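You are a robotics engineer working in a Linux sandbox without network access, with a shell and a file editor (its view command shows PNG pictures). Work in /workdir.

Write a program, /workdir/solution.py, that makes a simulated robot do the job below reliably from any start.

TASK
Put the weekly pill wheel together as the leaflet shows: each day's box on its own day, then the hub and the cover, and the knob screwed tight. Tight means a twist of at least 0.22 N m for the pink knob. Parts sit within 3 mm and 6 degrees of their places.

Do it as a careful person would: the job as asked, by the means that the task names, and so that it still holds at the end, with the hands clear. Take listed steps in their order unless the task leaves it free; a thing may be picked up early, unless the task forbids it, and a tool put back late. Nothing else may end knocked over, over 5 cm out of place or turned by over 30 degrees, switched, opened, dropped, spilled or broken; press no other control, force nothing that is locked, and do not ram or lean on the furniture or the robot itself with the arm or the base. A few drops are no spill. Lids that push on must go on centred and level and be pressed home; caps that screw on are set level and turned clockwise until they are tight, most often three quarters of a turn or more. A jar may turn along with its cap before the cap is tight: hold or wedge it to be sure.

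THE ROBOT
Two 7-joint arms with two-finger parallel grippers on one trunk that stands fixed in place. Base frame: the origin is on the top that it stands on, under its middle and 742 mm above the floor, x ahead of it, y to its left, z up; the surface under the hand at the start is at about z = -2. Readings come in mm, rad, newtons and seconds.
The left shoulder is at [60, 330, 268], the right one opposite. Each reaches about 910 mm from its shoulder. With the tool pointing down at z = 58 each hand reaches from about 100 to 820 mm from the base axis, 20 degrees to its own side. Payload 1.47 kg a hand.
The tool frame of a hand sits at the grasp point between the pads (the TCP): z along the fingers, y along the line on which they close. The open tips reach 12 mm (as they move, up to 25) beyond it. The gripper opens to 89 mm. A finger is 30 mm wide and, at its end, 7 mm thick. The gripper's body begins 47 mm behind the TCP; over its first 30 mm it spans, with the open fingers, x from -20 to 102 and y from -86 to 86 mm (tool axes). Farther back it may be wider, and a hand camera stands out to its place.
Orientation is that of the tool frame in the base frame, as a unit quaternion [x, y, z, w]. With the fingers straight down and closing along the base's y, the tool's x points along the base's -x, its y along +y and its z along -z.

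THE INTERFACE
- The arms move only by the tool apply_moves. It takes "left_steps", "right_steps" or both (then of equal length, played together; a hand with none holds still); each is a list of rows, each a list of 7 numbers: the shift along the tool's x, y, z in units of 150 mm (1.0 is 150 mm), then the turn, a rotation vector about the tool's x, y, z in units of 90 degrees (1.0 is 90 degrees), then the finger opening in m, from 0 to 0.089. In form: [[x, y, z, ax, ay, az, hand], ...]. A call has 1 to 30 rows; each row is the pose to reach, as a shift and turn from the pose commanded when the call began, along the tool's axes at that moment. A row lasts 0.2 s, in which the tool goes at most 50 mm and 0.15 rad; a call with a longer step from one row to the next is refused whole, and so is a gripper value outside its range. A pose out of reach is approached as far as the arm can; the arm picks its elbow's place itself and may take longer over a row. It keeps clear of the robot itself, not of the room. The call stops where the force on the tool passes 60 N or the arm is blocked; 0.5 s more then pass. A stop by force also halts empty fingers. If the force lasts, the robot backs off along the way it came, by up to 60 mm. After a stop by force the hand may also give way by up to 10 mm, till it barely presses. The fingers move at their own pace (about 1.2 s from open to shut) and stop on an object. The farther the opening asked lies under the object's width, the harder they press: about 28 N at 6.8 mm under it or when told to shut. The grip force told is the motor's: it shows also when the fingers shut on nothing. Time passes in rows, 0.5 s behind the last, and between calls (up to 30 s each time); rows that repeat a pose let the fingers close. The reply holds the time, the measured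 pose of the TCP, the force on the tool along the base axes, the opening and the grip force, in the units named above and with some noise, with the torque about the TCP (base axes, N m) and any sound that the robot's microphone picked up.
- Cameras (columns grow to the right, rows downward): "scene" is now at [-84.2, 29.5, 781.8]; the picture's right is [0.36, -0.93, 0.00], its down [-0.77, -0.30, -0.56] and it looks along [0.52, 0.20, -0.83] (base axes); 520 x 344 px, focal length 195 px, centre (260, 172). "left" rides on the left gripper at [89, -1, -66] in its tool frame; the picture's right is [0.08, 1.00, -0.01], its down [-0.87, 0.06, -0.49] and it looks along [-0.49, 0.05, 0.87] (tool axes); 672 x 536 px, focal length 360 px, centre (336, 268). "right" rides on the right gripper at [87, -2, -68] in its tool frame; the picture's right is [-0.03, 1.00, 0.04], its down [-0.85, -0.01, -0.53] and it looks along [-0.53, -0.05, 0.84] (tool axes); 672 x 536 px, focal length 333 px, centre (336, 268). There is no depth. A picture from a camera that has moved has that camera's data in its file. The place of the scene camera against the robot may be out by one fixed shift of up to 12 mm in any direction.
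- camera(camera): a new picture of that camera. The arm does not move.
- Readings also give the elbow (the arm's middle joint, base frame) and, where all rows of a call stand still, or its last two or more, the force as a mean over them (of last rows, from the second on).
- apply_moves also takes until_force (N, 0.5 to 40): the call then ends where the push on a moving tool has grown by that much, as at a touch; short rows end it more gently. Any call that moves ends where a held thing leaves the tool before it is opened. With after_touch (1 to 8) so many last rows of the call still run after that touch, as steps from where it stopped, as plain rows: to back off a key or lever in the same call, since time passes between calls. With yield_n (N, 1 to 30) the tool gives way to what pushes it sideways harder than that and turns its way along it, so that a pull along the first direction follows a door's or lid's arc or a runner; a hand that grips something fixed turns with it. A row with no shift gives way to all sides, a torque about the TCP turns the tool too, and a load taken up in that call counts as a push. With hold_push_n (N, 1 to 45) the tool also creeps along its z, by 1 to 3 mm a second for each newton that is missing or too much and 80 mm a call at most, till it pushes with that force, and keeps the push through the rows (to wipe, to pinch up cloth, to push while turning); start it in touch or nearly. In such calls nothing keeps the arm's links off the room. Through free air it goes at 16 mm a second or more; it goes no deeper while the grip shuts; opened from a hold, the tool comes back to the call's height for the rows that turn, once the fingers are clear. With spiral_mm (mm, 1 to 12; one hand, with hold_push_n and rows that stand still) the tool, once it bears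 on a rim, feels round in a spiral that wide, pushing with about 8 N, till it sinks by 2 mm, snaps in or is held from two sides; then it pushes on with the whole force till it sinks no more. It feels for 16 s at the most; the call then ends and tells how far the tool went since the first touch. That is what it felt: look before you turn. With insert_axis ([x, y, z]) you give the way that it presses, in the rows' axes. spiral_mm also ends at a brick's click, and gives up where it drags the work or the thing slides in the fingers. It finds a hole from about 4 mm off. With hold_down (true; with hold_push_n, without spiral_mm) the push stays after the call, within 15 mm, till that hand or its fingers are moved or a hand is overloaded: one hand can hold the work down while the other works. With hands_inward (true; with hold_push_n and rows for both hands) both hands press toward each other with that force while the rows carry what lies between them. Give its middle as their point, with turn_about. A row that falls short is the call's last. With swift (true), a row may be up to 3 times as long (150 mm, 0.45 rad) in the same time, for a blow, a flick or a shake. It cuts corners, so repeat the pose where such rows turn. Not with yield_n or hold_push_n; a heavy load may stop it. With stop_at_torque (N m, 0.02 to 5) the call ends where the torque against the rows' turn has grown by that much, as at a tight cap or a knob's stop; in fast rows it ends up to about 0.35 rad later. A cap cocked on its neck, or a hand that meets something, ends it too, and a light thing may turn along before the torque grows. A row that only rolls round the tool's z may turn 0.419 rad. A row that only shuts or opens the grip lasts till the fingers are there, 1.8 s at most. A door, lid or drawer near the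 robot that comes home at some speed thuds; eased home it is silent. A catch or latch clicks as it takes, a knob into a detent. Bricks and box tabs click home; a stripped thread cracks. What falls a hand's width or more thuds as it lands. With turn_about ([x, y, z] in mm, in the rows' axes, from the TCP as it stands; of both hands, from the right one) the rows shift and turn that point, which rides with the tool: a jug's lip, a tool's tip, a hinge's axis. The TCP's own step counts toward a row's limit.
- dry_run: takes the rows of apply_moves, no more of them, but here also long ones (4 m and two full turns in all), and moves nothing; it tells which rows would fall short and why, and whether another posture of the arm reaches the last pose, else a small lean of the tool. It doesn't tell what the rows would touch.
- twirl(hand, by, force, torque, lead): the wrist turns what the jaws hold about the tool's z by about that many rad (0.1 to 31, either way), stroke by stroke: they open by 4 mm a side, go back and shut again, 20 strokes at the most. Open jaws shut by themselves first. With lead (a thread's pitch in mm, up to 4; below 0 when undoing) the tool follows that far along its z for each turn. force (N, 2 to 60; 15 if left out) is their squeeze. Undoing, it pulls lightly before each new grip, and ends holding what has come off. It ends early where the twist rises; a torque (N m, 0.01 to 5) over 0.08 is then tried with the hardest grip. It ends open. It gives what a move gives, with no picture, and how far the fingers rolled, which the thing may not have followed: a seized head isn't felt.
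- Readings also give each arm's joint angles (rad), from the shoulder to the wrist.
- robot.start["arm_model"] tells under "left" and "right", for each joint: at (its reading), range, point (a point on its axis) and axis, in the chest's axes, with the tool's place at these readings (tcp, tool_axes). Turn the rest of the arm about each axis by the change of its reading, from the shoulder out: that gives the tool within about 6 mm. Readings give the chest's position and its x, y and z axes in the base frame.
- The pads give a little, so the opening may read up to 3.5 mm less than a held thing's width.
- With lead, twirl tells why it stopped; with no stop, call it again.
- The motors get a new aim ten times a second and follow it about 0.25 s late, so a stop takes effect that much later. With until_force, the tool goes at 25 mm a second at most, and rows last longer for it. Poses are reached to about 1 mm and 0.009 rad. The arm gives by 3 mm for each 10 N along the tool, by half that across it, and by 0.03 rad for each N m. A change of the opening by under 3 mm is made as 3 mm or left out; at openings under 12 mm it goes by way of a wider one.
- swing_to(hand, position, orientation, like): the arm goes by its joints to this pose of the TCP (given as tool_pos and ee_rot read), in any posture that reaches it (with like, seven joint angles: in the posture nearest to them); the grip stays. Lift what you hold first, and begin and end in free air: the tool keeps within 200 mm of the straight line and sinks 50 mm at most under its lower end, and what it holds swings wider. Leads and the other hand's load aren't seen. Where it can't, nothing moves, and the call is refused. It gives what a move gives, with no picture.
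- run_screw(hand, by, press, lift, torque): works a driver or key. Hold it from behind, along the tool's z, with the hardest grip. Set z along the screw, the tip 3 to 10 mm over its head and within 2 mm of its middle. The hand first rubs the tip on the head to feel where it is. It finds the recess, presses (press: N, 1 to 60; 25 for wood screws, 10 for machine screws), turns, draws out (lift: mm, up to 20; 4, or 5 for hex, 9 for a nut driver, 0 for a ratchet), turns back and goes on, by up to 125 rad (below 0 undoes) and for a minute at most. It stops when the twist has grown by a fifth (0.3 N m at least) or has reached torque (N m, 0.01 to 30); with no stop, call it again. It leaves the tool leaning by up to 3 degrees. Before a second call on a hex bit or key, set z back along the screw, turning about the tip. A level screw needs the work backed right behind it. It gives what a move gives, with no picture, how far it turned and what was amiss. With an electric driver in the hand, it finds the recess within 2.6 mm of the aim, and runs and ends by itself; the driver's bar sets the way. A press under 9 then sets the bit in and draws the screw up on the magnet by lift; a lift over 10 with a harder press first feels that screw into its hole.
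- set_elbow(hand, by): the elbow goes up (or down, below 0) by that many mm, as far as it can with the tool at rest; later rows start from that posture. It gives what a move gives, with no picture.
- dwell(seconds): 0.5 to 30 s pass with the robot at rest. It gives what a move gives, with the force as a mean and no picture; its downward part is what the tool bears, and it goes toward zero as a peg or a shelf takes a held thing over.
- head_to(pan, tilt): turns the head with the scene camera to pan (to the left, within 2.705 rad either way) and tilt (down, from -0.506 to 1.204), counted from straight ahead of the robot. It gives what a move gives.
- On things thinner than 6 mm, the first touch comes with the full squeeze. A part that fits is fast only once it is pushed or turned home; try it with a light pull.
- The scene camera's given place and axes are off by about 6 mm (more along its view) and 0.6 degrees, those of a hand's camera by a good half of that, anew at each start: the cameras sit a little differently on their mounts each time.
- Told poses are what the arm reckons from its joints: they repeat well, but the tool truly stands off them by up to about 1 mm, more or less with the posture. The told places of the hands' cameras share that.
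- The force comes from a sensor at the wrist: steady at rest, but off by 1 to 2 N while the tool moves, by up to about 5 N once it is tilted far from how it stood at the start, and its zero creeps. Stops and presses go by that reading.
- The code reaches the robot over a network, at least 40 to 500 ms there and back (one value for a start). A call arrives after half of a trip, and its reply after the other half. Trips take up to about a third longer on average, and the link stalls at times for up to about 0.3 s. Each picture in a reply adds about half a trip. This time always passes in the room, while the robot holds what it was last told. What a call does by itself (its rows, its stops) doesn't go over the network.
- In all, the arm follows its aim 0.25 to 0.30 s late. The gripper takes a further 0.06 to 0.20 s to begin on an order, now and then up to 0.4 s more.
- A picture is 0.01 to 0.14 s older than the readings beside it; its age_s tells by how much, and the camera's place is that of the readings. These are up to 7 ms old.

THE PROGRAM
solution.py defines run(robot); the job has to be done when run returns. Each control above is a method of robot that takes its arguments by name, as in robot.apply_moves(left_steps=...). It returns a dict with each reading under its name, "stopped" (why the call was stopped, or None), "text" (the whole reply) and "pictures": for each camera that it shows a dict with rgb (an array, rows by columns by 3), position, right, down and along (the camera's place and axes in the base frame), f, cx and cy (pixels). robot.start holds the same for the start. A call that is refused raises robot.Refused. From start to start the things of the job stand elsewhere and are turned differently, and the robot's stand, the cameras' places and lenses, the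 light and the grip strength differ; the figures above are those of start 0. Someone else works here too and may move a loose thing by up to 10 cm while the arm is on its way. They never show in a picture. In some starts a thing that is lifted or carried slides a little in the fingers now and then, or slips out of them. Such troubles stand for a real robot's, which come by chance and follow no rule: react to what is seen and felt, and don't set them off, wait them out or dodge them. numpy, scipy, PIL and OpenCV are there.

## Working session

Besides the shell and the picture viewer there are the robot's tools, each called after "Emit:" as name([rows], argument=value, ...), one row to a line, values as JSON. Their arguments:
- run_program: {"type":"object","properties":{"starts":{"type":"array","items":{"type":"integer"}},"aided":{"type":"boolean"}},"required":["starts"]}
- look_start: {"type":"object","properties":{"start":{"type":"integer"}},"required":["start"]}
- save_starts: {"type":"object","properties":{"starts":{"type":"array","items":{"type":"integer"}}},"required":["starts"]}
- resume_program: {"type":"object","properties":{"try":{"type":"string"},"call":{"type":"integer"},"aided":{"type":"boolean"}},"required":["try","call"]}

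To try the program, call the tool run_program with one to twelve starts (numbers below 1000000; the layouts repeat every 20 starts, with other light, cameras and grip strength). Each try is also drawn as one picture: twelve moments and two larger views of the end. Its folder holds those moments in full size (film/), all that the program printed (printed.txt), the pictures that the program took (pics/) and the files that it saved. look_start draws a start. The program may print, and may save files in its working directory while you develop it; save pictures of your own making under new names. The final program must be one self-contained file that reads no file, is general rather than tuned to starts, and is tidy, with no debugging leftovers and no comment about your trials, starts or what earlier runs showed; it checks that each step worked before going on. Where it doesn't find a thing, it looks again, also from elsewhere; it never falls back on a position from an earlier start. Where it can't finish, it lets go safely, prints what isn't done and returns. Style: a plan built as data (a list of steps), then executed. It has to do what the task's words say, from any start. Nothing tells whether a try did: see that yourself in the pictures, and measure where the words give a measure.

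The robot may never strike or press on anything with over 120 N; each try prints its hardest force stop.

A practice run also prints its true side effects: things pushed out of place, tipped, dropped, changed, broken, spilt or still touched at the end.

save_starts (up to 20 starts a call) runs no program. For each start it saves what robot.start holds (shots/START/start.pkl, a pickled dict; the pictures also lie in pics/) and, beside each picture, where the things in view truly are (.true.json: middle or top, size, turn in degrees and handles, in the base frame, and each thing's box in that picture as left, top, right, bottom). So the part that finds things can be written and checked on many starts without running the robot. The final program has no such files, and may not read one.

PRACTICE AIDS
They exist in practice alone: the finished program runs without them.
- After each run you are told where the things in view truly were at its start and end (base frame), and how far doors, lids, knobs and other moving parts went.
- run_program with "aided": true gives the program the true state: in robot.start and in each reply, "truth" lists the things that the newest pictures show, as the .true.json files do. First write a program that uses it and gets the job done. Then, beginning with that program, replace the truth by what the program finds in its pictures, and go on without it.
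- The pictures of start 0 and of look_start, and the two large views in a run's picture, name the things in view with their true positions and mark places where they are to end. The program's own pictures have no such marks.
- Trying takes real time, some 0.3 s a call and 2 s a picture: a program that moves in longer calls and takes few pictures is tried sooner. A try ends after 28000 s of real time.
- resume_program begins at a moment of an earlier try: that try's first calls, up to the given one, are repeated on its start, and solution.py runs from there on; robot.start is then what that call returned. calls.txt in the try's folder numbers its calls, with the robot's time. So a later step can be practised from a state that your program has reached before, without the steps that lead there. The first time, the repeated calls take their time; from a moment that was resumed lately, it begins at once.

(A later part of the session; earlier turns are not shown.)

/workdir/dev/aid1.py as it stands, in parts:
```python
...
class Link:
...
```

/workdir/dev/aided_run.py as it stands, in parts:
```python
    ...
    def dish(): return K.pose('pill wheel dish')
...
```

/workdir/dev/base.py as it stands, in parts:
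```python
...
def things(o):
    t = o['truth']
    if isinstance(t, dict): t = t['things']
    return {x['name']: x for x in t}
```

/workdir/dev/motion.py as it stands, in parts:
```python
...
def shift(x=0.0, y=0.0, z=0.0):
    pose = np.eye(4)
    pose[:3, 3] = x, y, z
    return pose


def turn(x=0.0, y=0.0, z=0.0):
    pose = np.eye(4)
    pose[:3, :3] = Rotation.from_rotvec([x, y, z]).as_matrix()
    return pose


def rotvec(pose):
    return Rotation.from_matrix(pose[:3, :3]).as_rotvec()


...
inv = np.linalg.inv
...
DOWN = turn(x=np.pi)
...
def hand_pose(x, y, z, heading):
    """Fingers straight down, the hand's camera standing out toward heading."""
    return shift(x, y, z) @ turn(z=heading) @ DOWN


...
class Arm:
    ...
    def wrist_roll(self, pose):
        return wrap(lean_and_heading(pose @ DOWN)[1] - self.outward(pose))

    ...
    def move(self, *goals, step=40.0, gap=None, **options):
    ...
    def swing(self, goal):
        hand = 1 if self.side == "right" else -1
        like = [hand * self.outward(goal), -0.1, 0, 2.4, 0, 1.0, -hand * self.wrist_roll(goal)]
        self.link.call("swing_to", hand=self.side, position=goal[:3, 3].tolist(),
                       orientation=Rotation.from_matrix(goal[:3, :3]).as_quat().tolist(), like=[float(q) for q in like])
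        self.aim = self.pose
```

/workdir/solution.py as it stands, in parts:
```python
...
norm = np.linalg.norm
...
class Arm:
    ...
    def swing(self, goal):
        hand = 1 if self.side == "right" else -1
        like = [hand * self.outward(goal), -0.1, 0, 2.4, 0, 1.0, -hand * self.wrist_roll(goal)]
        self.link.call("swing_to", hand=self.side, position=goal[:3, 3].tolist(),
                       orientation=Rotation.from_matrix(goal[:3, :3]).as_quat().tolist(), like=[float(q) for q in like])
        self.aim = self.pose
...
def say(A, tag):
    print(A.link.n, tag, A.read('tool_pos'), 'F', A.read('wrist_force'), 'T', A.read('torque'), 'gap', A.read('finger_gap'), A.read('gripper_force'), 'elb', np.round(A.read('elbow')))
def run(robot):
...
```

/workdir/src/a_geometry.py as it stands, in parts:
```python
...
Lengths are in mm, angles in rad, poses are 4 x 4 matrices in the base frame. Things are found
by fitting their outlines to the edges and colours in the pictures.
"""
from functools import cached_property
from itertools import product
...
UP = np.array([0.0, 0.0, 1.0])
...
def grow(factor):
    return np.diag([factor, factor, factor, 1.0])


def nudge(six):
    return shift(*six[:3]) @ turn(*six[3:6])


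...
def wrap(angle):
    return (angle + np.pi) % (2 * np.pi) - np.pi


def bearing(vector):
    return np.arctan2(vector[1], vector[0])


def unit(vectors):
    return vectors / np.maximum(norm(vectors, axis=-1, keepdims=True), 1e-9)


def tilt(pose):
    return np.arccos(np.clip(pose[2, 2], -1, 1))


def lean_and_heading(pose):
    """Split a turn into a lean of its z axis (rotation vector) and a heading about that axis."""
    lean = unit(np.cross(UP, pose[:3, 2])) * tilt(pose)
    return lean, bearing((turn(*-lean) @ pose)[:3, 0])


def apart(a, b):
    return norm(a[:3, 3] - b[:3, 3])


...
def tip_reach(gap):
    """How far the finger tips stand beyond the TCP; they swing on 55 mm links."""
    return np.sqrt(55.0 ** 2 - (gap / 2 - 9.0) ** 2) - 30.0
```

```bash
cd /workdir; for r in 031_start16 033_start36; do echo == $r; grep -v '^ ' runs/$r/printed.txt | cut -c1-130 | tail -32; done; ls runs/033_start36; tail -3 runs/033_start36/calls.txt | cut -c1-300
```

```text
== 031_start16
6 touch [304.7, 124.2, 24.6] F [-0.4, -0.4, 0.7] T [0.04, -0.08, 0.04] gap 0.0 21.8 elb [ 98. 306. 562.]
[304.79312249 123.41921023  25.7551717 ]
7 hold [305.3, 123.8, 24.1] F [-7.9, 4.7, 26.8] T [0.16, 0.15, 0.03] gap 0.0 21.8 elb [ 99. 305. 562.]
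F [1.6, 0.3, -0.1] T [-0.02, -0.09, -0.02] rel 226.0 -140.0 [-5.7, 3.8, 24.5] [0.1, 0.09, 0.0]
F [0.2, -0.8, -0.1] T [0.02, -0.04, 0.0] rel 245.0 -141.0 [-5.2, 3.5, 24.0] [0.1, 0.07, 0.0]
F [0.6, -0.2, 0.2] T [0.03, -0.16, -0.01] rel 265.0 -141.0 [-3.7, 2.7, 22.6] [0.08, 0.04, 0.0]
F [0.0, -0.2, -0.3] T [-0.01, -0.07, 0.0] rel 284.0 -142.0 [-3.3, 2.4, 22.2] [0.06, 0.02, 0.0]
F [-0.2, -0.2, -0.1] T [0.01, -0.03, -0.01] rel 305.0 -142.0 [-2.4, 1.8, 21.2] [0.04, 0.0, 0.01]
F [0.1, -0.2, -0.2] T [0.0, 0.01, 0.0] rel 324.0 -142.0 [-2.1, 1.7, 21.1] [0.04, 0.0, 0.0]
F [1.5, 0.4, -0.1] T [0.01, -0.07, -0.02] rel 345.0 -142.0 [-1.5, 1.2, 20.3] [0.02, -0.02, -0.01]
F [0.4, -0.3, 0.1] T [0.04, -0.09, 0.02] rel 4.0 -143.0 [-1.4, 1.5, 20.5] [0.01, -0.03, -0.01]
F [-3.2, -0.7, 0.9] T [-0.01, 0.18, 0.22] rel 20.0 -146.0 [-0.7, 1.3, 19.8] [0.02, -0.08, 0.0]
F [-3.7, 0.0, 0.3] T [0.05, 0.05, 0.17] rel 20.0 -147.0 [0.2, 1.2, 19.3] [0.02, -0.07, 0.02]
F [-2.9, 0.6, 0.1] T [0.02, -0.01, 0.17] rel 20.0 -149.0 [0.6, 1.2, 19.2] [0.04, -0.09, 0.01]
F [-6.2, -1.2, 2.7] T [0.03, 0.12, 0.16] rel 21.0 -151.0 [1.5, 1.4, 18.7] [0.05, -0.13, 0.07]
F [-4.1, -2.5, 1.6] T [0.0, 0.08, 0.08] rel 20.0 -152.0 [1.9, 1.7, 18.6] [0.03, -0.14, 0.07]
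F [-5.0, 0.6, 0.2] T [0.07, 0.08, 0.22] rel 20.0 -154.0 [2.5, 2.0, 18.6] [0.06, -0.15, 0.07]
F [-4.2, -2.5, 1.6] T [0.03, -0.01, 0.06] rel 21.0 -152.0 [2.4, 1.4, 18.0] [0.05, -0.12, 0.05]
F [-6.0, 0.4, 0.9] T [0.06, 0.18, 0.26] rel 21.0 -155.0 [3.0, 1.8, 18.5] [0.09, -0.14, 0.05]
F [-3.9, -1.7, 0.5] T [-0.01, 0.1, 0.1] rel 21.0 -154.0 [3.0, 1.4, 18.3] [0.07, -0.11, 0.04]
F [-4.8, 0.7, 0.4] T [0.06, 0.1, 0.25] rel 20.0 -156.0 [3.4, 1.6, 18.2] [0.07, -0.12, 0.01]
F [-3.8, -1.6, 1.2] T [0.03, 0.11, 0.12] rel 20.0 -156.0 [3.1, 1.7, 18.1] [0.08, -0.13, 0.04]
F [-5.7, 0.5, 1.2] T [0.05, 0.15, 0.27] rel 20.0 -157.0 [3.5, 1.8, 18.1] [0.07, -0.14, 0.04]
F [-4.3, -1.4, 0.0] T [0.02, 0.1, 0.11] rel 20.0 -156.0 [2.9, 1.4, 18.0] [0.05, -0.12, 0.05]
F [-6.5, 0.7, 1.1] T [0.05, 0.14, 0.26] rel 20.0 -158.0 [3.5, 1.6, 18.3] [0.08, -0.12, 0.04]
== 033_start36
7 near [304.9, 72.6, 52.1] F [0.4, 0.6, -0.5] T [-0.11, 0.07, -0.02] gap 88.8 0.1 elb [ 93. 314. 563.]
8 touch [305.1, 73.1, 43.9] F [0.6, 1.0, 0.4] T [-0.05, 0.06, -0.02] gap 88.8 0.3 elb [ 99. 304. 562.]
[305.          72.57327279  44.64308624]
14 held [305.3, 72.4, 43.4] F [-1.4, 0.9, 33.8] T [0.08, 0.34, 0.0] gap 89.2 0.8 elb [100. 302. 562.]
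15 in [308.3, 60.6, 68.4] F [-0.3, 0.4, -0.3] T [-0.03, -0.04, -0.01] gap 43.5 0.1 elb [ 132. -262.  549.]
[308.0714717   59.78110929  67.93019709]
grip [-2.0, 0.0, 2.5] -0.01 L 33.8 rel 15.0 [69.0, -119.0] [306.0, 70.0]
16
t [-1.2, 3.1, 2.3] 0.08 L 33.7 rel 26.0 [69.0, -119.0] [306.0, 70.0]
t [-2.1, -0.7, 2.3] 0.02 L 32.3 rel 38.0 [69.0, -119.0] [306.0, 70.0]
t [-0.2, 0.5, -0.1] 0.04 L 33.9 rel 49.0 [69.0, -119.0] [306.0, 70.0]
t [2.1, 2.1, -0.1] 0.02 L 34.4 rel 60.0 [69.0, -119.0] [306.0, 70.0]
t [1.6, 0.9, 2.6] 0.05 L 33.4 rel 72.0 [69.0, -119.0] [306.0, 70.0]
t [3.2, 2.7, -0.1] 0.06 L 33.6 rel 83.0 [69.0, -119.0] [306.0, 70.0]
t [2.0, 0.9, -0.3] 0.08 L 33.4 rel 94.0 [69.0, -119.0] [306.0, 70.0]
t [2.2, -0.2, 0.0] 0.16 L 32.8 rel 106.0 [69.0, -119.0] [306.0, 70.0]
t [2.7, 0.6, -0.2] 0.19 L 33.2 rel 117.0 [69.0, -119.0] [306.0, 70.0]
t [2.9, 1.2, -0.1] 0.22 L 34.2 rel 128.0 [69.0, -119.0] [306.0, 70.0]
t [3.1, 0.4, -0.6] 0.26 L 34.0 rel 139.0 [69.0, -119.0] [306.0, 70.0]
t [3.1, 0.3, -0.1] 0.27 L 34.1 rel 151.0 [69.0, -119.0] [306.0, 70.0]
t [3.4, -0.2, -0.4] 0.33 L 33.8 rel 161.0 [69.0, -119.0] [306.0, 70.0]
t [3.0, -0.5, -0.3] 0.4 L 34.2 rel 172.0 [69.0, -119.0] [306.0, 70.0]
t [4.4, 2.5, -0.5] 0.3 L 34.3 rel 176.0 [69.0, -119.0] [306.0, 69.0]
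t [4.6, 1.3, -0.5] 0.49 L 34.1 rel 184.0 [68.0, -119.0] [306.0, 69.0]
53
undo [2.4, 2.9, -0.3] -0.5 L 34.2 rel 181.0 [69.0, -119.0] [306.0, 69.0]
undo [1.6, 2.8, -0.2] -0.45 L 34.3 rel 175.0 [69.0, -119.0] [306.0, 69.0]
undo [1.2, 2.8, -0.1] -0.37 L 34.2 rel 170.0 [69.0, -119.0] [306.0, 69.0]
undo [0.7, 3.0, -0.2] -0.36 L 34.0 rel 164.0 [69.0, -118.0] [306.0, 69.0]
calls.txt
film
film.png
printed.txt
solution.py
295 487.8 s apply_moves
296 489.1 s apply_moves
297 490.4 s apply_moves
```

```bash
cd /workdir/dev && cat > probe.py <<'E'
import re
def run(robot):
    K = Link(robot); L, R = Arm(K, 'left'), Arm(K, 'right')
    for A in (L, R): A.move(shift(z=max(0, 330 - A.aim[2, 3])) @ A.aim)
    R.swing(hand_pose(380, -380, 300, 0)); L.swing(hand_pose(350, 230, 300, 0))
    def dry(P, ds, tag):
        rows = [np.r_[s[:3, 3] / 150, rotvec(s) / (np.pi / 2), .052].tolist() for s in (inv(L.pose) @ p for p in P)]
        o = robot.dry_run(left_steps=rows); m = re.search(r'row (\d+): ([^;]*)', o['text'])
        print(tag, (ds[int(m.group(1)) - 1], m.group(2)[:40]) if m else 'ok')
    b = 0.2; u = np.array([np.cos(b), np.sin(b)])
    for h in (0, 45, 90, 135, 180, 225, 270):
        H = b + np.pi + np.radians(h)
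        if abs(L.wrist_roll(hand_pose(*200 * u, 50, H))) > 2.8: continue
        try: L.swing(hand_pose(*260 * u, 170, H))
        except robot.Refused: print('refused', h); continue
        ds = range(235, 85, -5); dry([hand_pose(*d * u, 50, H) for d in ds], ds, f'mast {h}')
    for b in (-.6,):
      for r, lean in ((0, 0), (90, 0), (130, 0), (165, 0), (-165, 0), (0, 12), (40, 12), (0, 24), (40, 24), (165, -12)):
        def P(d, z, l): return shift(60, 330, z) @ turn(z=b) @ shift(d) @ turn(z=np.radians(r)) @ turn(y=np.radians(l)) @ DOWN
        try: L.swing(P(260, 170, 0))
        except robot.Refused: print('refused', r); continue
        for z in (50, 130):
            ds = range(240, 90, -5); dry([P(d, z, lean) for d in ds], ds, f'base {r} {lean} {z}')
E
cat motion.py aid1.py probe.py > ../solution.py
```

```text
(no output)
```

Emit:
run_program(starts=[16], aided=true)

```text
start 16: the program ran to its end; ended at 54 s after 46 calls; force stops 0; side effects: none; picture: runs/035_start16/film.png
truly, at the start (base frame, mm): pill wheel dish middle [303.0, 67.0, 20.0], turned -134.0 degrees; red day box middle [464.0, 233.0, 8.0], turned -147.0 degrees; orange day box middle [292.0, 219.0, 8.0], turned 87.0 degrees; yellow day box middle [360.0, 342.0, 8.0], turned 122.0 degrees; green day box middle [309.0, 308.0, 8.0], turned -106.0 degrees; teal day box middle [435.0, 350.0, 8.0], turned 84.0 degrees; blue day box middle [360.0, 237.0, 8.0], turned -177.0 degrees; purple day box middle [357.0, 410.0, 8.0], turned -105.0 degrees; gray hub middle [294.0, -309.0, 9.0], turned 124.0 degrees; clear cover middle [337.0, -180.0, 6.0], turned 4.0 degrees; pink knob middle [389.0, -323.0, 5.0], turned 134.0 degrees; pill wheel leaflet middle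 [623.0, 58.0, 124.0], turned -87.0 degrees; cover tray middle [341.0, -209.0, -3.0], turned -86.0 degrees; day box tray middle [370.0, 328.0, -3.0], turned -89.0 degrees
truly, at the end (base frame, mm): pill wheel dish middle [303.0, 67.0, 20.0], turned -134.0 degrees; red day box middle [464.0, 233.0, 8.0], turned -147.0 degrees; orange day box middle [292.0, 219.0, 8.0], turned 87.0 degrees; yellow day box middle [360.0, 342.0, 8.0], turned 122.0 degrees; green day box middle [309.0, 308.0, 8.0], turned -106.0 degrees; teal day box middle [435.0, 350.0, 8.0], turned 84.0 degrees; blue day box middle [360.0, 237.0, 8.0], turned -177.0 degrees; purple day box middle [357.0, 410.0, 8.0], turned -105.0 degrees; gray hub middle [294.0, -309.0, 9.0], turned 124.0 degrees; clear cover middle [337.0, -180.0, 6.0], turned 4.0 degrees; pink knob middle [389.0, -323.0, 5.0], turned 134.0 degrees; day box tray middle [370.0, 328.0, -3.0], turned -89.0 degrees; cover tray middle [341.0, -209.0, -3.0], turned -86.0 degrees; pill wheel leaflet middle [623.0, 58.0, 124.0], turned -87.0 degrees; blue pajama top middle [324.0, 601.0, 21.0], its own corners (two of the hem, then the upper outer ends) [[348.0, 612.0, 4.0], [325.0, 620.0, -7.0], [258.0, 685.0, -7.0], [357.0, 503.0, 7.0]], the middle of its top edge [274.0, 580.0, -7.0], 22% lying open
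mast 0 (115, "the arm would meet the robot's body")
mast 45 (90, "the arm would meet the robot's body")
mast 90 (105, "the arm would meet the robot's body")
mast 135 (90, "the arm would meet the robot's body")
mast 180 ok
mast 225 (90, "the arm would meet the robot's body")
base 0 0 50 (165, 'joint 4 at its end (1 is at the shoulder')
base 0 0 130 (125, "the arm would meet the robot's body")
base 90 0 50 (165, 'joint 4 at its end (1 is at the shoulder')
base 90 0 130 (150, "the arm would meet the robot's body")
base 130 0 50 (165, 'joint 4, 7 at its end (1 is at the shoul')
base 130 0 130 (120, "the arm would meet the robot's body")
base 165 0 50 (195, "the arm would meet the robot's body")
base 165 0 130 (165, "the arm would meet the robot's body")
base -165 0 50 (165, 'joint 4 at its end (1 is at the shoulder')
base -165 0 130 (165, "the arm would meet the robot's body")
base 0 12 50 (105, 'joint 2, 4 at its end (1 is at the shoul')
base 0 12 130 (95, "the arm would meet the robot's body")
base 40 12 50 (120, "the arm would meet the robot's body")
base 40 12 130 (110, "the arm would meet the robot's body")
base 0 24 50 ok
base 0 24 130 ok
base 40 24 50 (120, "the arm would meet the robot's body")
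base 40 24 130 (110, "the arm would meet the robot's body")
base 165 -12 50 (155, "the arm would meet the robot's body")
base 165 -12 130 (140, "the arm would meet the robot's body")
```

```bash
cd /workdir/src && cat > b_shapes.py <<'E'
# ---------------------------------------------------------------------------------- shapes

class Shape:
    """What a camera can see of a thing.

    samples: for each a point, the direction of its edge and, on a round flank, the normal.
    kinds: for each sample "top" (an edge that shows from all sides), "edge", or a spot's colour.
    solids: convex bodies, each given by its bounding planes.
    """

    def __init__(self, samples=(), kinds="edge", solids=()):
        self.samples = np.reshape(samples, (-1, 3, 4))
        self.kinds, self.solids = np.broadcast_to(kinds, len(self.samples)), list(solids)

    def __add__(self, other):
        return Shape(np.r_[self.samples, other.samples], np.r_[self.kinds, other.kinds], self.solids + other.solids)

    def at(self, pose):
        back = inv(pose)
        return Shape(self.samples @ pose.T, self.kinds, [planes @ back for planes in self.solids])

    @property
    def edges(self):
        return self.samples[np.isin(self.kinds, ("top", "edge"))]

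    @property
    def spots(self):
        return {kind: self.samples[self.kinds == kind] for kind in np.setdiff1d(self.kinds, ("top", "edge"))}

    def distance(self, points):
        """About how far each point lies outside the solids."""
        return np.min([np.full(len(points), 999.0)] + [(points @ planes.T).max(1) for planes in self.solids], axis=0)


def outline(corners, z, kind="edge", spacing=2.5):
    """Edge samples round a level polygon."""
    samples = []
    for a, b in zip(corners, np.roll(corners, -1, axis=0)):
        count = max(1, round(norm(b - a) / spacing))
        samples += [[[*(a + (b - a) * (i + 0.5) / count), z, 1], [*unit(b - a), 0, 0], [0] * 4] for i in range(count)]
    return Shape(samples, kind)


def uprights(corners, low, high, flank=False):
    """Upright edges at a polygon's corners; those of a round flank show only against the background."""
    return Shape([[[*corner, z, 1], [0, 0, 1, 0], [*unit(corner) * flank, 0, 0]]
                  for corner in corners for z in np.arange(low + 2, high - 1, 3.0)])


def painted(colour, places, z):
    return Shape([[[x, y, z, 1], [0] * 4, [0] * 4] for x, y in places], colour)


def solid(corners, low, high):
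    normals = unit(np.roll(corners, -1, axis=0) - corners) @ [[0, -1], [1, 0]]
    sides = np.c_[normals, np.zeros(len(corners)), -(normals * corners).sum(1)]
    return Shape(solids=[np.r_[sides, [[0, 0, 1, -high], [0, 0, -1, low]]]])


def circle(radius, count=36):
    angles = np.arange(count) * 2 * np.pi / count
    return np.c_[np.cos(angles), np.sin(angles)] * radius / np.cos(np.pi / count)


def oblong(x0, x1, y0, y1):
    return np.array([[x0, y0], [x1, y0], [x1, y1], [x0, y1]], float)


def drum(radius, low, high):
    return uprights(circle(radius), low, high, flank=True) + solid(circle(radius, 18), low, high)


# The wheel at its nominal size; its true size is measured. The days run clockwise from Monday, along x.
DAYS = ("red", "orange", "yellow", "green", "teal", "blue", "purple")
SECTOR = 2 * np.pi / len(DAYS)
WHEEL_RADIUS, FLOOR, LIDS, COVER_PLATE, POST_TOP, BOX_MIDDLE = 78.0, 5.0, 32.0, 36.5, 60.0, 50.55
BESIDE_LETTERS = [(35, 0), (39, 8), (39, -8), (44, 0), (45, 13), (45, -13), (66, 13), (66, -13)]


def wedge(inner, outer, inset):
    """A day's outline: flat inside, round outside, its sides set in from the rays between the days."""
    half_width = inner * np.tan(SECTOR / 2) - inset / np.cos(SECTOR / 2)
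    angles = np.linspace(-1, 1, 9) * (SECTOR / 2 - np.arcsin(inset / outer))
    return np.r_[[[inner, -half_width]], outer * np.c_[np.cos(angles), np.sin(angles)], [[inner, half_width]]]


def day_turn(colour):
    return turn(z=-SECTOR * DAYS.index(colour))


def label_shape(colour):
    """A day's coloured label on the dish's floor."""
    return (outline(wedge(31, 71.6, 4.1), 5.1, "top") + painted(colour, BESIDE_LETTERS, 5.1)).at(day_turn(colour))


def dish_shape():
    shape = outline(circle(77.7, 96), 15.1) + outline(circle(24.2, 60), 13) + outline(circle(3.1, 12), POST_TOP)
    shape += drum(4, FLOOR, POST_TOP - 1.5) + solid(circle(77, 21), -40, FLOOR - 1)
    for day in range(7):
        shape += solid(oblong(24.3, 26.3, -12, 12), 0, 13).at(turn(z=day * SECTOR))
        shape += solid(oblong(26, 75, -1, 1), 0, 13).at(turn(z=(day + 0.5) * SECTOR))
    for third in range(21):
        shape += solid(oblong(74.3, 77.3, -11.7, 11.7), 0, 14.5).at(turn(z=third * SECTOR / 3))
    return shape


def box_shape(colour):
    corners = wedge(27.6, 73.5, 1.9)
    shape = outline(corners, 27, "top") + outline(corners, 1) + uprights(corners[[0, 1, -2, -1]], 2, 24)
    return (shape + solid(corners, 0, 27) + painted(colour, BESIDE_LETTERS, 27)).at(shift(-BOX_MIDDLE))


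def hub_shape():
    return outline(circle(13), 28, "top") + outline(circle(6, 18), 28, "top") + outline(circle(13), 0) + drum(13, 0, 28)


def cover_shape():
    boss = outline(circle(19), 22, "top") + outline(circle(4.5, 18), 22, "top") + solid(circle(19, 18), 10, 22)
    return boss + outline(circle(77.8, 48), 6, "top", spacing=10) + outline(circle(75.2, 48), 6, spacing=10)


def knob_shape():
    top = outline(circle(12.9), 21) + outline(circle(16), 18, "top") + painted("pink", circle(9, 8), 21)
    return top + outline(circle(16), 0.3) + drum(16, 0, 18) + solid(circle(13, 18), 0, 21)


def leaflet_shape():
    """The leaflet's face, leaning away from the middle of its foot."""
    face = oblong(0, 282, -210, 210)
    margins = painted("white", product((8, 274), range(-200, 201, 50)), 0)
    return (outline(face, 0, "top", spacing=10) + margins + solid(face, -300, 0)).at(turn(y=np.radians(-70)))


def finger_shape(gap):
    tip, pad = tip_reach(gap), gap / 2
    finger = solid(oblong(-15, 15, pad, pad + 14), tip - 42, tip) + solid(oblong(-18, 18, pad + 4, 86), -50, tip - 20)
    return finger + finger.at(turn(z=np.pi))


E
cat > c_vision.py <<'E'
# ---------------------------------------------------------------------------------- seeing

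HUES = {"red": (338, 372), "orange": (12, 39), "yellow": (39, 72), "green": (85, 150), "teal": (150, 193),
        "blue": (193, 240), "purple": (245, 310), "pink": (310, 360)}


class View:
    """A picture. correction is where its camera was found to sit, from where it is said to."""

    def __init__(self, picture, correction=np.eye(4), fingers=Shape()):
        axes = Rotation.from_matrix(np.transpose([picture["right"], picture["down"], picture["along"]]))
        self.pose = shift(*picture["position"]) @ turn(*axes.as_rotvec()) @ correction
        self.focal, self.centre = picture["f"], np.array([picture["cx"], picture["cy"]]) - 0.5
        self.image = cv2.GaussianBlur(np.float32(picture["rgb"]), (0, 0), 0.7)
        self.size, self.fingers = np.array(self.image.shape[1::-1]), fingers
        self.slopes = [cv2.Sobel(self.image, -1, 1, 0) / 8, cv2.Sobel(self.image, -1, 0, 1) / 8]

    @cached_property
    def grain(self):
        """Near a clear edge the cosine and sine of twice its normal's angle, elsewhere about zero."""
        u, v = self.slopes
        parts = np.dstack([part.sum(2) for part in (u * u - v * v, 2 * u * v, u * u + v * v)])
        parts = cv2.GaussianBlur(parts, (0, 0), 1.0)
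        return parts[..., :2] / (parts[..., 2:] + 50)

    @cached_property
    def colours(self):
        """For each colour how surely a pixel has it. The hues of wood count fully only where they are rich."""
        hue, saturation, value = cv2.split(cv2.cvtColor(self.image, cv2.COLOR_RGB2HSV))
        sure = np.clip(saturation * value / 30 - 0.5, 0, 1)
        sure *= np.where((hue > 5) & (hue < 72), np.clip(saturation / 0.75, 0, 1), 1)
        masks = {name: sure * ((hue - low) % 360 < high - low) for name, (low, high) in HUES.items()}
        return {**masks, "white": np.float32((saturation < 0.3) & (value > 130))}

    def pixels(self, points):
        local = points @ inv(self.pose).T
        return local[..., :2] / np.maximum(local[..., 2:3], 1) * self.focal + self.centre

    def shows(self, pixels, margin=3):
        return ((pixels > margin) & (pixels < self.size - 1 - margin)).all(-1)

    def look_up(self, table, pixels):
        column, row = np.moveaxis(np.clip(pixels + 0.5, 0, self.size - 1).astype(int), -1, 0)
        return table[row, column] * self.shows(pixels, 0)

    def trace(self, points, directions):
        """Where edge samples fall in the picture, and their normals there."""
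        pixels = self.pixels(points)
        return pixels, unit(self.pixels(points + directions) - pixels) @ [[0, -1], [1, 0]]

    def unhidden(self, samples, solids):
        points, flanks = samples[:, 0], samples[:, 2]
        rays = unit(self.pose[:, 3] - points)
        clear = self.shows(self.pixels(points)) & (abs((rays * flanks).sum(1)) <= 0.09 * norm(rays[:, :2], axis=1))
        for planes in solids + self.fingers.solids:
            rate = rays @ planes.T
            cut = (0.6 - points @ planes.T) / np.where(rate == 0, 1e-9, rate)
            enter, leave = np.where(rate < 0, cut, -np.inf).max(1), np.where(rate >= 0, cut, np.inf).min(1)
            clear &= (enter > leave) | (leave < 3) | ((enter < 0) & flanks.any(1) & (leave < 12))
        return clear

    def nearest_edges(self, pixels, normals, reach):
        """For each sample the way along its normal to the likeliest edge, and how clear that is (0 to 1)."""
        ways = np.arange(-reach - 0.5, reach + 0.6, 0.5)
        lines = np.float32(pixels[:, None] + normals[:, None] * ways[:, None])
        strength = norm(sum(cv2.remap(slope, lines, None, cv2.INTER_CUBIC) * share[:, None, None]
                            for slope, share in zip(self.slopes, normals.T)), axis=2)
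        before, here, after = strength[:, :-2], strength[:, 1:-1], strength[:, 2:]
        clarity = (here > before) * (here >= after) * here ** 2 / (here ** 2 + 25)
        peaks = ways[1:-1] + 0.25 * (after - before) / np.maximum(2 * here - before - after, 1e-6) * (clarity > 0)
        best = np.arange(len(pixels)), (clarity * here ** 0.3 * np.exp(-(peaks / reach) ** 2)).argmax(1)
        return peaks[best], clarity[best]


class Fit:
    """A shape's pose, drawn from a guess to the edges in some views.

    leeway says how far the guess may be out: three shifts and three turns in its own axes and,
    if given, a figure for the size and six more for the camera's pose. change holds what was found for them.
    score (0 to 1) says how many of the unhidden samples lie on an edge or have their colour.
    """

    def __init__(self, views, shape, guess, leeway, hiders=Shape(), reaches=(4, 2.5, 1.5)):
        leeway = np.r_[leeway, np.zeros(13 - len(leeway))]
        self.shape, self.hiders, self.guess = shape, hiders, guess
        self.change, self.score, amounts = np.zeros(13), 0.0, np.zeros(13)
        for reach in reaches:
            slopes, misses, clarity = map(np.concatenate, zip(*(self.measure(view, reach) for view in views)))
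            if len(misses) < 30:
                return
            slopes = slopes * leeway
            wanted = misses + slopes @ amounts
            for spread in np.geomspace(reach, 0.8, 8):
                weighted = slopes.T * clarity / (1 + (misses / spread) ** 2) ** 2
                amounts = np.linalg.solve(weighted @ slopes + np.eye(13), weighted @ wanted)
                misses = wanted - slopes @ amounts
            self.change = amounts * leeway
        self.score = np.mean(clarity * np.exp(-misses ** 2)) * self.colour_match(views[0])

    @property
    def pose(self):
        return self.guess @ nudge(self.change)

    def placed(self, view, change):
        return view.pose @ inv(view.pose @ nudge(change[7:])) @ self.guess @ nudge(change) @ grow(1 + change[6])

    def measure(self, view, reach):
        """How the samples move with each unknown, how far they miss their edges, and how clear these are."""
        here = self.shape.at(self.placed(view, self.change))
        clear = view.unhidden(here.edges, here.solids + self.hiders.solids)
        if not clear.any():
            return np.zeros((0, 13)), np.zeros(0), np.zeros(0)
        pixels, normals = view.trace(here.edges[clear, 0], here.edges[clear, 1])
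        points = self.shape.edges[clear, 0]
        moved = [view.pixels(points @ self.placed(view, self.change + step).T) for step in 1e-4 * np.eye(13)]
        return ((moved - pixels) * normals).sum(2).T / 1e-4, *view.nearest_edges(pixels, normals, reach)

    def colour_match(self, view):
        here, matches = self.shape.at(self.placed(view, self.change)), [1.0]
        for colour, spots in here.spots.items():
            spots = spots[view.unhidden(spots, here.solids + self.hiders.solids)]
            matches += list(view.look_up(view.colours[colour], view.pixels(spots[:, 0])))
        return np.mean(matches)


def likeliest(view, shape, around, reach, swing, step, count):
    """The best few on a grid of poses, shifted by up to reach in a pose's xy plane and turned by up to swing."""
    def steps(most, size):
        return np.arange(-round(most / size), round(most / size) + 1) * size

    edges, spots = shape.samples[shape.kinds == "top"], shape.spots
    edges = edges[::1 + len(edges) // 150]
    blur = 0.35 * step * view.focal / apart(view.pose, around)
    grain = cv2.GaussianBlur(view.grain, (0, 0), blur) @ [1, 1j]
    places = around @ np.array([shift(x, y) for x, y in product(steps(reach, step), repeat=2)])
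    places = places[view.shows(view.pixels(places[:, :, 3]), -40)]
    kept, scores = [], []
    for angle in steps(swing, step / norm(edges[:, 0, :2], axis=1).mean()):
        poses = (places @ turn(z=angle)).swapaxes(1, 2)
        score = np.mean([view.look_up(view.colours[colour], view.pixels(spot[:, 0] @ poses)).mean(1)
                         for colour, spot in spots.items()] or [np.ones(len(poses))], axis=0)
        likely = score >= 0.7 * score.max(initial=0)
        poses, score = poses[likely], score[likely]
        pixels, normals = view.trace(edges[:, 0] @ poses, edges[:, 1] @ poses)
        score *= (view.look_up(grain, pixels) * (normals @ [1, -1j]) ** 2).real.mean(1)
        best = np.argsort(-score)[:200]
        kept.append(poses[best].swapaxes(1, 2))
        scores.append(score[best])
    poses, chosen = np.concatenate(kept)[np.argsort(-np.concatenate(scores))], []
    while len(poses) and len(chosen) < count:
        chosen.append(poses[0])
        poses = poses[norm((poses - poses[0]) @ edges[::8, 0].T, axis=1).max(1) > 4 * step]
    return chosen


def seek(view, shape, around, reach, swing, step, leeway, hiders=Shape(), count=2):
    """Fits of a shape near a pose, the best first: a rough search, a fine one, then drawn to the edges."""
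    fine = min(step / 2, 2.5 * apart(view.pose, around) / view.focal)
    guesses = [around]
    for rough in likeliest(view, shape, around, reach, swing, step, count):
        guesses += likeliest(view, shape, rough, step, min(swing, 0.12), fine, 1)
    return sorted((Fit([view], shape, guess, leeway, hiders) for guess in guesses), key=lambda fit: -fit.score)


E
cat > d_arms.py <<'E'
# ---------------------------------------------------------------------------------- moving

SHOULDERS = {"left": np.array([60.0, 330.0]), "right": np.array([60.0, -330.0])}
ROBOT_BODY = sum((solid(circle(70), -20, 330).at(shift(*place)) for place in SHOULDERS.values()),
                 solid(circle(55), -20, 900))
HAND_BALLS = np.array([[97, 0, -72, 1], [0, 58, -60, 1], [0, -58, -60, 1], [0, 0, -130, 1], [0, 0, -275, 1]])
HAND_RADII = np.array([32, 30, 30, 55, 65])
NEAREST_WRIST, MOST_ROLL, WIDE_OPEN, TRAVEL_HEIGHT = 200.0, 2.85, 89.0, 135.0


class Trouble(Exception):
    """A step did not work out."""


class Link:
    """The robot and its latest readings."""

    def __init__(self, robot):
        self.robot, self.readings = robot, dict(robot.start)

    def call(self, name, **arguments):
        try:
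            reply = getattr(self.robot, name)(**arguments)
        except self.robot.Refused as refusal:
            raise Trouble(f"{name} was refused: {refusal}") from refusal
        self.readings.update(reply)
        return reply


class Arm:
    def __init__(self, link, side):
        self.link, self.side, self.shoulder = link, side, SHOULDERS[side]
        self.sign = np.sign(self.shoulder[1])
        self.asked_gap = WIDE_OPEN
        self.camera_correction = np.eye(4)
        self.table_height = 0.0

    def read(self, name):
        return np.array(self.link.readings[f"{self.side}_{name}"])

    @property
    def pose(self):
        return shift(*self.read("tool_pos")) @ turn(*Rotation.from_quat(self.read("ee_rot")).as_rotvec())

    @property
    def gap(self):
        return float(self.read("finger_gap"))

    @property
    def is_holding(self):
        return self.gap > self.asked_gap + 3

    def outward(self, pose):
        return bearing(pose[:2, 3] - self.shoulder)

    def roll(self, pose):
        """The wrist's turn at a pose, counted from where the camera stands away from the shoulder."""
        return wrap(lean_and_heading(pose @ DOWN)[1] - self.outward(pose))

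    def over(self, place, height, roll=0.0):
        return hand_pose(*(place[:3, 3] + height * UP), self.outward(place) + roll)

    def room(self, pose, obstacles):
        """The least margin of a pose, in mm, against obstacles and the arm's own limits."""
        balls = HAND_BALLS @ pose.T
        return min(*(obstacles.distance(balls) - HAND_RADII), norm(balls[-1, :2] - self.shoulder) - NEAREST_WRIST,
                   60 * (MOST_ROLL - abs(self.roll(pose))))

    def look(self):
        picture = self.link.call("camera", camera=self.side)["pictures"][self.side]
        return View(picture, self.camera_correction, finger_shape(self.gap).at(self.pose))

    def play(self, steps, **options):
        """Run steps that are given in the tool's axes; False if the call was stopped."""
        rows = [np.r_[step[:3, 3] / 150, rotvec(step) / (np.pi / 2), self.asked_gap / 1000].tolist() for step in steps]
        return not self.link.call("apply_moves", **{f"{self.side}_steps": rows}, **options)["stopped"]

    def move(self, goal, step=30.0, **options):
        """Go round the shoulder to a pose, without passing the wrist's stop; True if it was reached."""
        a, b = (np.r_[norm(pose[:2, 3] - self.shoulder), pose[2, 3], self.outward(pose), self.roll(pose),
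                      lean_and_heading(pose @ DOWN)[0]] for pose in (self.pose, goal))
        way = b - a
        length, angle = norm([*way[:2], way[2] * max(a[0], b[0])]), abs(way[2] + way[3]) + norm(way[4:])
        path = [shift(*self.shoulder + radius * np.array([np.cos(outward), np.sin(outward)]), z)
                @ turn(*lean) @ turn(z=outward + roll) @ DOWN
                for radius, z, outward, roll, *lean in np.linspace(a, b, int(max(length / step, angle / 0.14)) + 2)]
        path = path[1:] + [goal]
        if not all(self.play(inv(self.pose) @ path[i:i + 21], **options) for i in range(0, len(path), 21)):
            return False
        return apart(goal, self.pose) < 3 and norm(rotvec(inv(goal) @ self.pose)) < 0.04

    def go(self, goal, step=30.0):
        if not self.move(goal, step):
            raise Trouble(f"the {self.side} hand did not get to its place")

    def rise_to(self, height):
        if self.pose[2, 3] < height - 2:
            self.move(shift(z=height - self.pose[2, 3]) @ self.pose, step=20)

    def feel_to(self, goal, step=2.0):
        """Go gently to a pose; False if something was touched on the way."""
        return self.move(goal, step, until_force=3.5)

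    def swing(self, goal):
        """Go by the joints, into the posture with the elbow above the shoulder."""
        like = [-self.sign * self.outward(goal), -0.1, 0, 2.4, 0, 1.0, self.sign * self.roll(goal)]
        self.link.call("swing_to", hand=self.side, position=goal[:3, 3].tolist(), like=np.array(like).tolist(),
                       orientation=Rotation.from_matrix(goal[:3, :3]).as_quat().tolist())
        if apart(goal, self.pose) > 10:
            raise Trouble(f"the {self.side} arm was stopped in a swing")

    def push(self, way):
        """Shift the tool's aim along the base's axes, whether or not something holds the tool back."""
        self.play([shift(*way @ self.pose[:3, :3])] * 3)

    def twist(self, axis, angle, step=0.14, **options):
        """Turn the tool clockwise round the upright through a place; False if that was stopped."""
        for part in np.diff(np.linspace(0, angle, int(angle / 3) + 2)):
            back = inv(self.pose)
            turns = [turn(*-share * back[:3, 2]) for share in np.linspace(0, part, int(part / step) + 2)[1:]]
            if not self.play(turns + turns[-1:] * 2, turn_about=(back @ axis)[:3, 3].tolist(), **options):
                return False
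        return True

    def set_gap(self, gap):
        if abs(gap - self.asked_gap) > 0.5:
            self.asked_gap = float(np.clip(gap, 0, WIDE_OPEN))
            self.play([np.eye(4)])


E
cat > e_parts.py <<'E'
# ---------------------------------------------------------------------------------- the parts

BOX_ORDER = ("green", "yellow", "orange", "red", "purple", "blue", "teal")
SQUEEZE = 9.0

# tool: the tool's pose in the part's frame; direct: the part can be put in its seat with this grip.
Grip = namedtuple("Grip", "tool width lean direct")


class Part:
    """A round part that goes on the post.

    depth is how far the fingers reach down its sides, mouth how high over its seat it starts to engage.
    pose is where it was last seen lying, in_dish where it sits in the dish once it is seated.
    """
    swing = 0.0

    def __init__(self, name, scale, shape, seat, radius, height, width, depth, mouth, most_lean=0.0):
        self.name, self.scale, self.most_lean = name, scale, most_lean
        self.shape, self.seat = shape.at(grow(scale)), grow(scale) @ seat @ grow(1 / scale)
        self.radius, self.height, self.width = radius * scale, height * scale, width * scale
        self.depth, self.mouth = depth * scale, mouth * scale
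        self.pose = self.in_dish = self.arm = None
        self.failed_grips = []

    def pinches(self):
        """Where the fingers can close on the part: a frame with y between the pads, the width, and if it seats so."""
        return [(turn(z=angle), self.width, True) for angle in np.arange(6) * np.pi / 6]

    def grips(self):
        for (frame, width, direct), flip, lean in product(self.pinches(), (0, np.pi), np.arange(-4, 5) * 0.11):
            tips = shift(z=self.height - self.depth) @ frame @ turn(z=flip) @ turn(y=lean)
            yield Grip(tips @ shift(z=tip_reach(width)) @ DOWN, width, lean, direct and abs(lean) <= self.most_lean)

    def misfit(self, in_dish):
        """How far from its seat the part is at a pose in the dish: sideways, upward, and turned."""
        off = inv(self.seat) @ in_dish
        middle = off @ [0, 0, self.height / 2, 1]
        return norm(middle[:2]), middle[2] - self.height / 2, norm(rotvec(off)) if self.swing else tilt(off)


class Box(Part):
    swing = np.pi

    def __init__(self, colour, scale):
        super().__init__(f"{colour} box", scale, box_shape(colour), day_turn(colour) @ shift(BOX_MIDDLE, 0, FLOOR),
                         radius=35, height=27, width=46, depth=8.5, mouth=10)
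        self.colour = colour

    def pinches(self):
        """From inside to outside, away from a lone neighbour; else from a side to the corner across."""
        aside = 0 if self.colour in (BOX_ORDER[0], BOX_ORDER[-1]) else 4.5
        across = [shift(-BOX_MIDDLE * self.scale, 0, -4) @ turn(z=-side * SECTOR / 2)
                  @ shift(47.3 * self.scale, side * 29.1 * self.scale) for side in (1, -1)]
        return [(shift(y=aside) @ turn(z=np.pi / 2), self.width, True)] + [
            (frame, 54.4 * self.scale, False) for frame in across]


def finger_room(tool, gap, others):
    """How far the finger tips keep from other things."""
    corners = product((-15, -7, 0, 7, 15), (-gap / 2 - 7.5, -gap / 2, gap / 2, gap / 2 + 7.5), [tip_reach(gap)], [1])
    return others.distance(np.array(list(corners)) @ tool.T).min()


def levelled(pose):
    return shift(*pose[:3, 3]) @ turn(z=lean_and_heading(pose)[1])


class Table:
    """What is known about the things on the table, and how pictures bring it up to date."""
    LYING = (5, 5, 5, 0.1, 0.1, 0.1)

    def __init__(self):
        self.leaflet, self.leaflet_pose = Shape(), np.eye(4)
        self.dish = self.first_dish = None
        self.set_scale(1.0)

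    def set_scale(self, scale):
        self.scale, self.dish_shape = scale, dish_shape().at(grow(scale))
        self.boxes = [Box(colour, scale) for colour in BOX_ORDER]
        self.hub = Part("hub", scale, hub_shape(), shift(z=FLOOR),
                        radius=13, height=28, width=26, depth=11, mouth=55, most_lean=0.25)
        self.cover = Part("cover", scale, cover_shape(), shift(z=27),
                          radius=WHEEL_RADIUS, height=22, width=38, depth=9.5, mouth=27, most_lean=0.5)
        self.knob = Part("knob", scale, knob_shape(), shift(z=49), radius=16, height=21, width=32, depth=15, mouth=11)
        self.parts = self.boxes + [self.hub, self.cover, self.knob]

    @property
    def obstacles(self):
        return ROBOT_BODY + self.leaflet

    def seated(self, but=None):
        """The seated parts, in the dish's frame."""
        return sum((part.shape.at(part.in_dish) for part in self.parts
                    if part.in_dish is not None and part is not but), Shape())

    def wheel(self, but=None):
        """The dish with its seated parts and the labels that still show, in its own frame."""
        labels = sum((label_shape(box.colour) for box in self.boxes if box.in_dish is None and box is not but), Shape())
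        return self.dish_shape + labels.at(grow(self.scale)) + self.seated(but)

    def loose(self, but=None):
        return [part for part in self.parts if part.pose is not None and part.in_dish is None and part is not but]

    def others(self, part):
        return sum((other.shape.at(other.pose) for other in self.loose(part)), self.wheel(part).at(self.dish))

    def spot_leaflet(self, view):
        fit = seek(view, leaflet_shape(), shift(500), 260, 0.4, 13, (15, 15, 1, 0, 0, 0.1))[0]
        if fit.score > 0.3:
            self.leaflet, self.leaflet_pose = leaflet_shape().at(fit.pose), fit.pose
        return fit.score > 0.3

    def spot_dish(self, view, height, sizes=(1.0,), but=None):
        """Look for the dish all over a picture. Gives its size against the known one, or None."""
        around, reach = (shift(320, 0, height), 260) if self.dish is None else (shift(*self.dish[:2, 3], height), 160)
        wheel, leeway = self.wheel(but), (5, 5, 1, 0, 0, 0.1, np.ptp(sizes) / 4)
        fits = [(seek(view, wheel.at(grow(size)), rough, 9, 0.15, 3, leeway, count=1)[0], size)
                for rough in likeliest(view, wheel, around, reach, np.pi, 8, 2) for size in sizes]
        for fit, size in sorted(fits, key=lambda pair: -pair[0].score):
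            if fit.score > 0.25:
                self.dish = fit.pose
                self.first_dish = self.dish if self.first_dish is None else self.first_dish
                return size * (1 + fit.change[6])
        return None

    def track_dish(self, view, height, hiders=Shape(), but=None):
        """Find the dish close to where it was; False if it isn't there."""
        around = shift(z=height - self.dish[2, 3]) @ self.dish
        fit = seek(view, self.wheel(but), around, 9, 0.12, 3, (3, 3, 0.2, 0, 0, 0.05), hiders, count=1)[0]
        if fit.score > 0.25:
            self.dish = fit.pose
        return fit.score > 0.25

    def is_label(self, view, part, fit):
        """Whether what was taken for a box is its label in the dish, which has the same colour."""
        if part not in self.boxes:
            return False
        rays = unit(np.array([fit.pose @ shift(z=part.height), self.dish @ part.seat])[:, :, 3] - view.pose[:, 3])
        label = label_shape(part.colour).at(grow(self.scale))
        return (norm(rays[0] - rays[1]) * apart(view.pose, fit.pose) < 15
                and Fit([view], label, self.dish, (1, 1), self.wheel().at(self.dish)).score > fit.score)

    def spot(self, view, part, around, reach, step):
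        """Look for a part near a pose, and note where it lies; False if it isn't there."""
        for fit in seek(view, part.shape, around, reach, part.swing, step, self.LYING, self.others(part), count=4):
            if fit.score > 0.5 and fit.pose[2, 3] > self.dish[2, 3] - 6 and not self.is_label(view, part, fit):
                if tilt(fit.pose) < 0.07:
                    fit = Fit([view], part.shape, levelled(fit.pose), (2, 2, 2, 0, 0, 0.05), self.others(part))
                part.pose = fit.pose
                return True
        return False

    def check_seats(self, view, parts):
        """Measure how these parts sit in the dish, and note which of them are seated."""
        taken = {part: part.seat if part.in_dish is None else part.in_dish for part in parts}
        hiders = sum((part.shape.at(pose) for part, pose in taken.items()), self.seated()).at(self.dish)
        if self.cover.in_dish is None and self.cover not in parts:
            labels = sum((label_shape(box.colour) for box in self.boxes if box not in parts), Shape())
            bare = Fit([view], self.dish_shape + labels.at(grow(self.scale)), self.dish, (1, 1, 0, 0, 0, 0.003), hiders)
            self.dish = bare.pose if bare.score > 0.4 else self.dish
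        for part, pose in taken.items():
            fit = seek(view, part.shape, self.dish @ pose, 4, min(part.swing, 0.1), 2, self.LYING, self.others(part))[0]
            aside, above, turned = part.misfit(inv(self.dish) @ fit.pose)
            part.pose, part.in_dish = fit.pose if fit.score > 0.3 else None, None
            if fit.score > 0.3 and aside < 2.6 and above < 2.6 and turned < 0.08:
                flat = shift(*(fit.pose - self.dish @ part.seat)[:2, 3]) @ self.dish @ part.seat
                leeway = (1, 1, 0, 0, 0, min(part.swing, 0.03))
                part.in_dish = inv(self.dish) @ Fit([view], part.shape, flat, leeway, self.others(part)).pose

    def clear_place(self, view, part):
        """The nearest bare place where the part's arm can come straight down on it."""
        x, y = np.mgrid[100:600:2.0, -600:600:2.0]
        points = np.c_[x.ravel(), y.ravel(), np.full(x.size, self.dish[2, 3] + 4), np.ones(x.size)]
        bare = view.look_up((norm(view.grain, axis=2) < 0.7) & (view.colours["blue"] < 0.7), view.pixels(points))
        for radius, pose in [(other.radius, other.pose) for other in self.loose()] + [(WHEEL_RADIUS + 25, self.dish)]:
            bare &= norm(points - pose[:, 3], axis=1) > radius
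        room = 2 * cv2.distanceTransform(np.uint8(bare).reshape(x.shape), cv2.DIST_L2, 5).ravel() - part.radius
        handy = (norm(points[:, :2] - part.arm.shoulder, axis=1) > NEAREST_WRIST + 30) & (points[:, 0] > 170)
        handy &= self.obstacles.distance(points) > 100
        merit = np.where(handy & (room > 6), np.minimum(room, 20) - 0.04 * norm(points - part.pose[:, 3], axis=1), -999)
        if merit.max() == -999:
            raise Trouble(f"no bare place for the {part.name}")
        return shift(*points[merit.argmax(), :3])


E
sed -i 's/^from functools import cached_property/from collections import namedtuple\nfrom functools import cached_property/' a_geometry.py
cat > f_job.py <<'E'
# ---------------------------------------------------------------------------------- the job

LOOKOUTS = ((430, 230, 330), (340, 380, 290), (390, 40, 290), (290, 200, 220))
PARKING = (370, 370, 300)
STROKE_ROLL, BRACE_FORCE = 2.4, 33.0
TIGHT, AIMED_TWIST = 0.22, 0.33


class Job:
    def __init__(self, robot):
        self.link, self.table = Link(robot), Table()
        self.left, self.right = Arm(self.link, "left"), Arm(self.link, "right")
        self.held = self.grip = None
        self.size_is_known = False

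    # ------------------------------------------------------------------ getting about

    def off_leaflet(self, pose):
        """The pose, drawn back from the leaflet till the hand can turn freely."""
        lack = max(0, 140 - self.table.leaflet.distance((pose @ shift(z=-60))[None, :, 3])[0])
        return shift(*-lack * self.table.leaflet_pose[:3, 0]) @ pose

    def travel(self, arm, goal):
        """Take an empty hand to a pose, over everything on the table."""
        if apart(arm.pose, goal) < 30 and abs(arm.roll(goal) - arm.roll(arm.pose)) < 0.4:
            return arm.go(goal)
        arm.rise_to(TRAVEL_HEIGHT)
        if apart(arm.pose, self.off_leaflet(arm.pose)) > 3:
            arm.move(self.off_leaflet(arm.pose))
        arm.swing(self.off_leaflet(shift(z=max(0, TRAVEL_HEIGHT - goal[2, 3])) @ goal))
        if apart(arm.pose, goal) > 3:
            arm.go(goal)

    def park(self, arm):
        goal = hand_pose(*np.multiply(PARKING, (1, arm.sign, 1)), 0)
        if apart(arm.pose, goal) > 10:
            self.travel(arm, goal)

    def use(self, arm):
        self.park(self.right if arm is self.left else self.left)
        return arm

    def overlook(self, arm, lookout):
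        self.travel(self.use(arm), hand_pose(*np.multiply(lookout, (1, arm.sign, 1)), 0))
        arm.set_gap(WIDE_OPEN)
        return arm.look()

    def look_at_dish(self, arm, roll=0.0, height=TRAVEL_HEIGHT + 5):
        self.travel(self.use(arm), arm.over(self.table.dish, height, roll) @ shift(-15))
        arm.set_gap(WIDE_OPEN)
        return arm.look()

    # ------------------------------------------------------------------ finding

    def sees_dish(self, arm, view, but=None):
        table, sizes = self.table, (1.0,) if self.size_is_known else (0.92, 0.96, 1.0, 1.04, 1.08)
        return (self.size_is_known and table.track_dish(view, arm.table_height, but=but)
                or table.spot_dish(view, arm.table_height, sizes, but))

    def find_dish(self, arm):
        if not any(self.sees_dish(arm, self.overlook(arm, lookout)) for lookout in LOOKOUTS[2::-1]):
            raise Trouble("the dish is not to be seen")

    def find(self, part):
        """Look for a part from one lookout after another; others that show are noted too."""
        table = self.table
        first = part.arm or (self.left if part in table.boxes else self.right)
        kin = table.boxes if part in table.boxes else table.parts[len(table.boxes):]
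        for arm, lookout in product((first, self.right if first is self.left else self.left), LOOKOUTS):
            view = self.overlook(arm, lookout)
            self.sees_dish(arm, view)
            below = shift(lookout[0] - 90, arm.sign * lookout[1], arm.table_height)
            for sought, height in [(other, 3) for other in kin] + [(part, 17), (part, 33)]:
                if sought.pose is None and table.spot(view, sought, below @ shift(z=height), 290, 4):
                    sought.arm = sought.arm or (self.left if sought.pose[1, 3] > table.dish[1, 3] else self.right)
            if part.pose is not None:
                return
        raise Trouble(f"the {part.name} is not to be seen")

    def see_held(self, arm):
        """Measure, in one picture, how the part sits in the fingers and where the dish stands."""
        part, view = self.held, arm.look()
        self.check_hold(arm)
        pads = arm.pose @ shift(z=tip_reach(arm.gap) - 5) @ turn(x=np.pi / 2)
        in_pads = inv(pads) @ arm.pose @ inv(self.grip)
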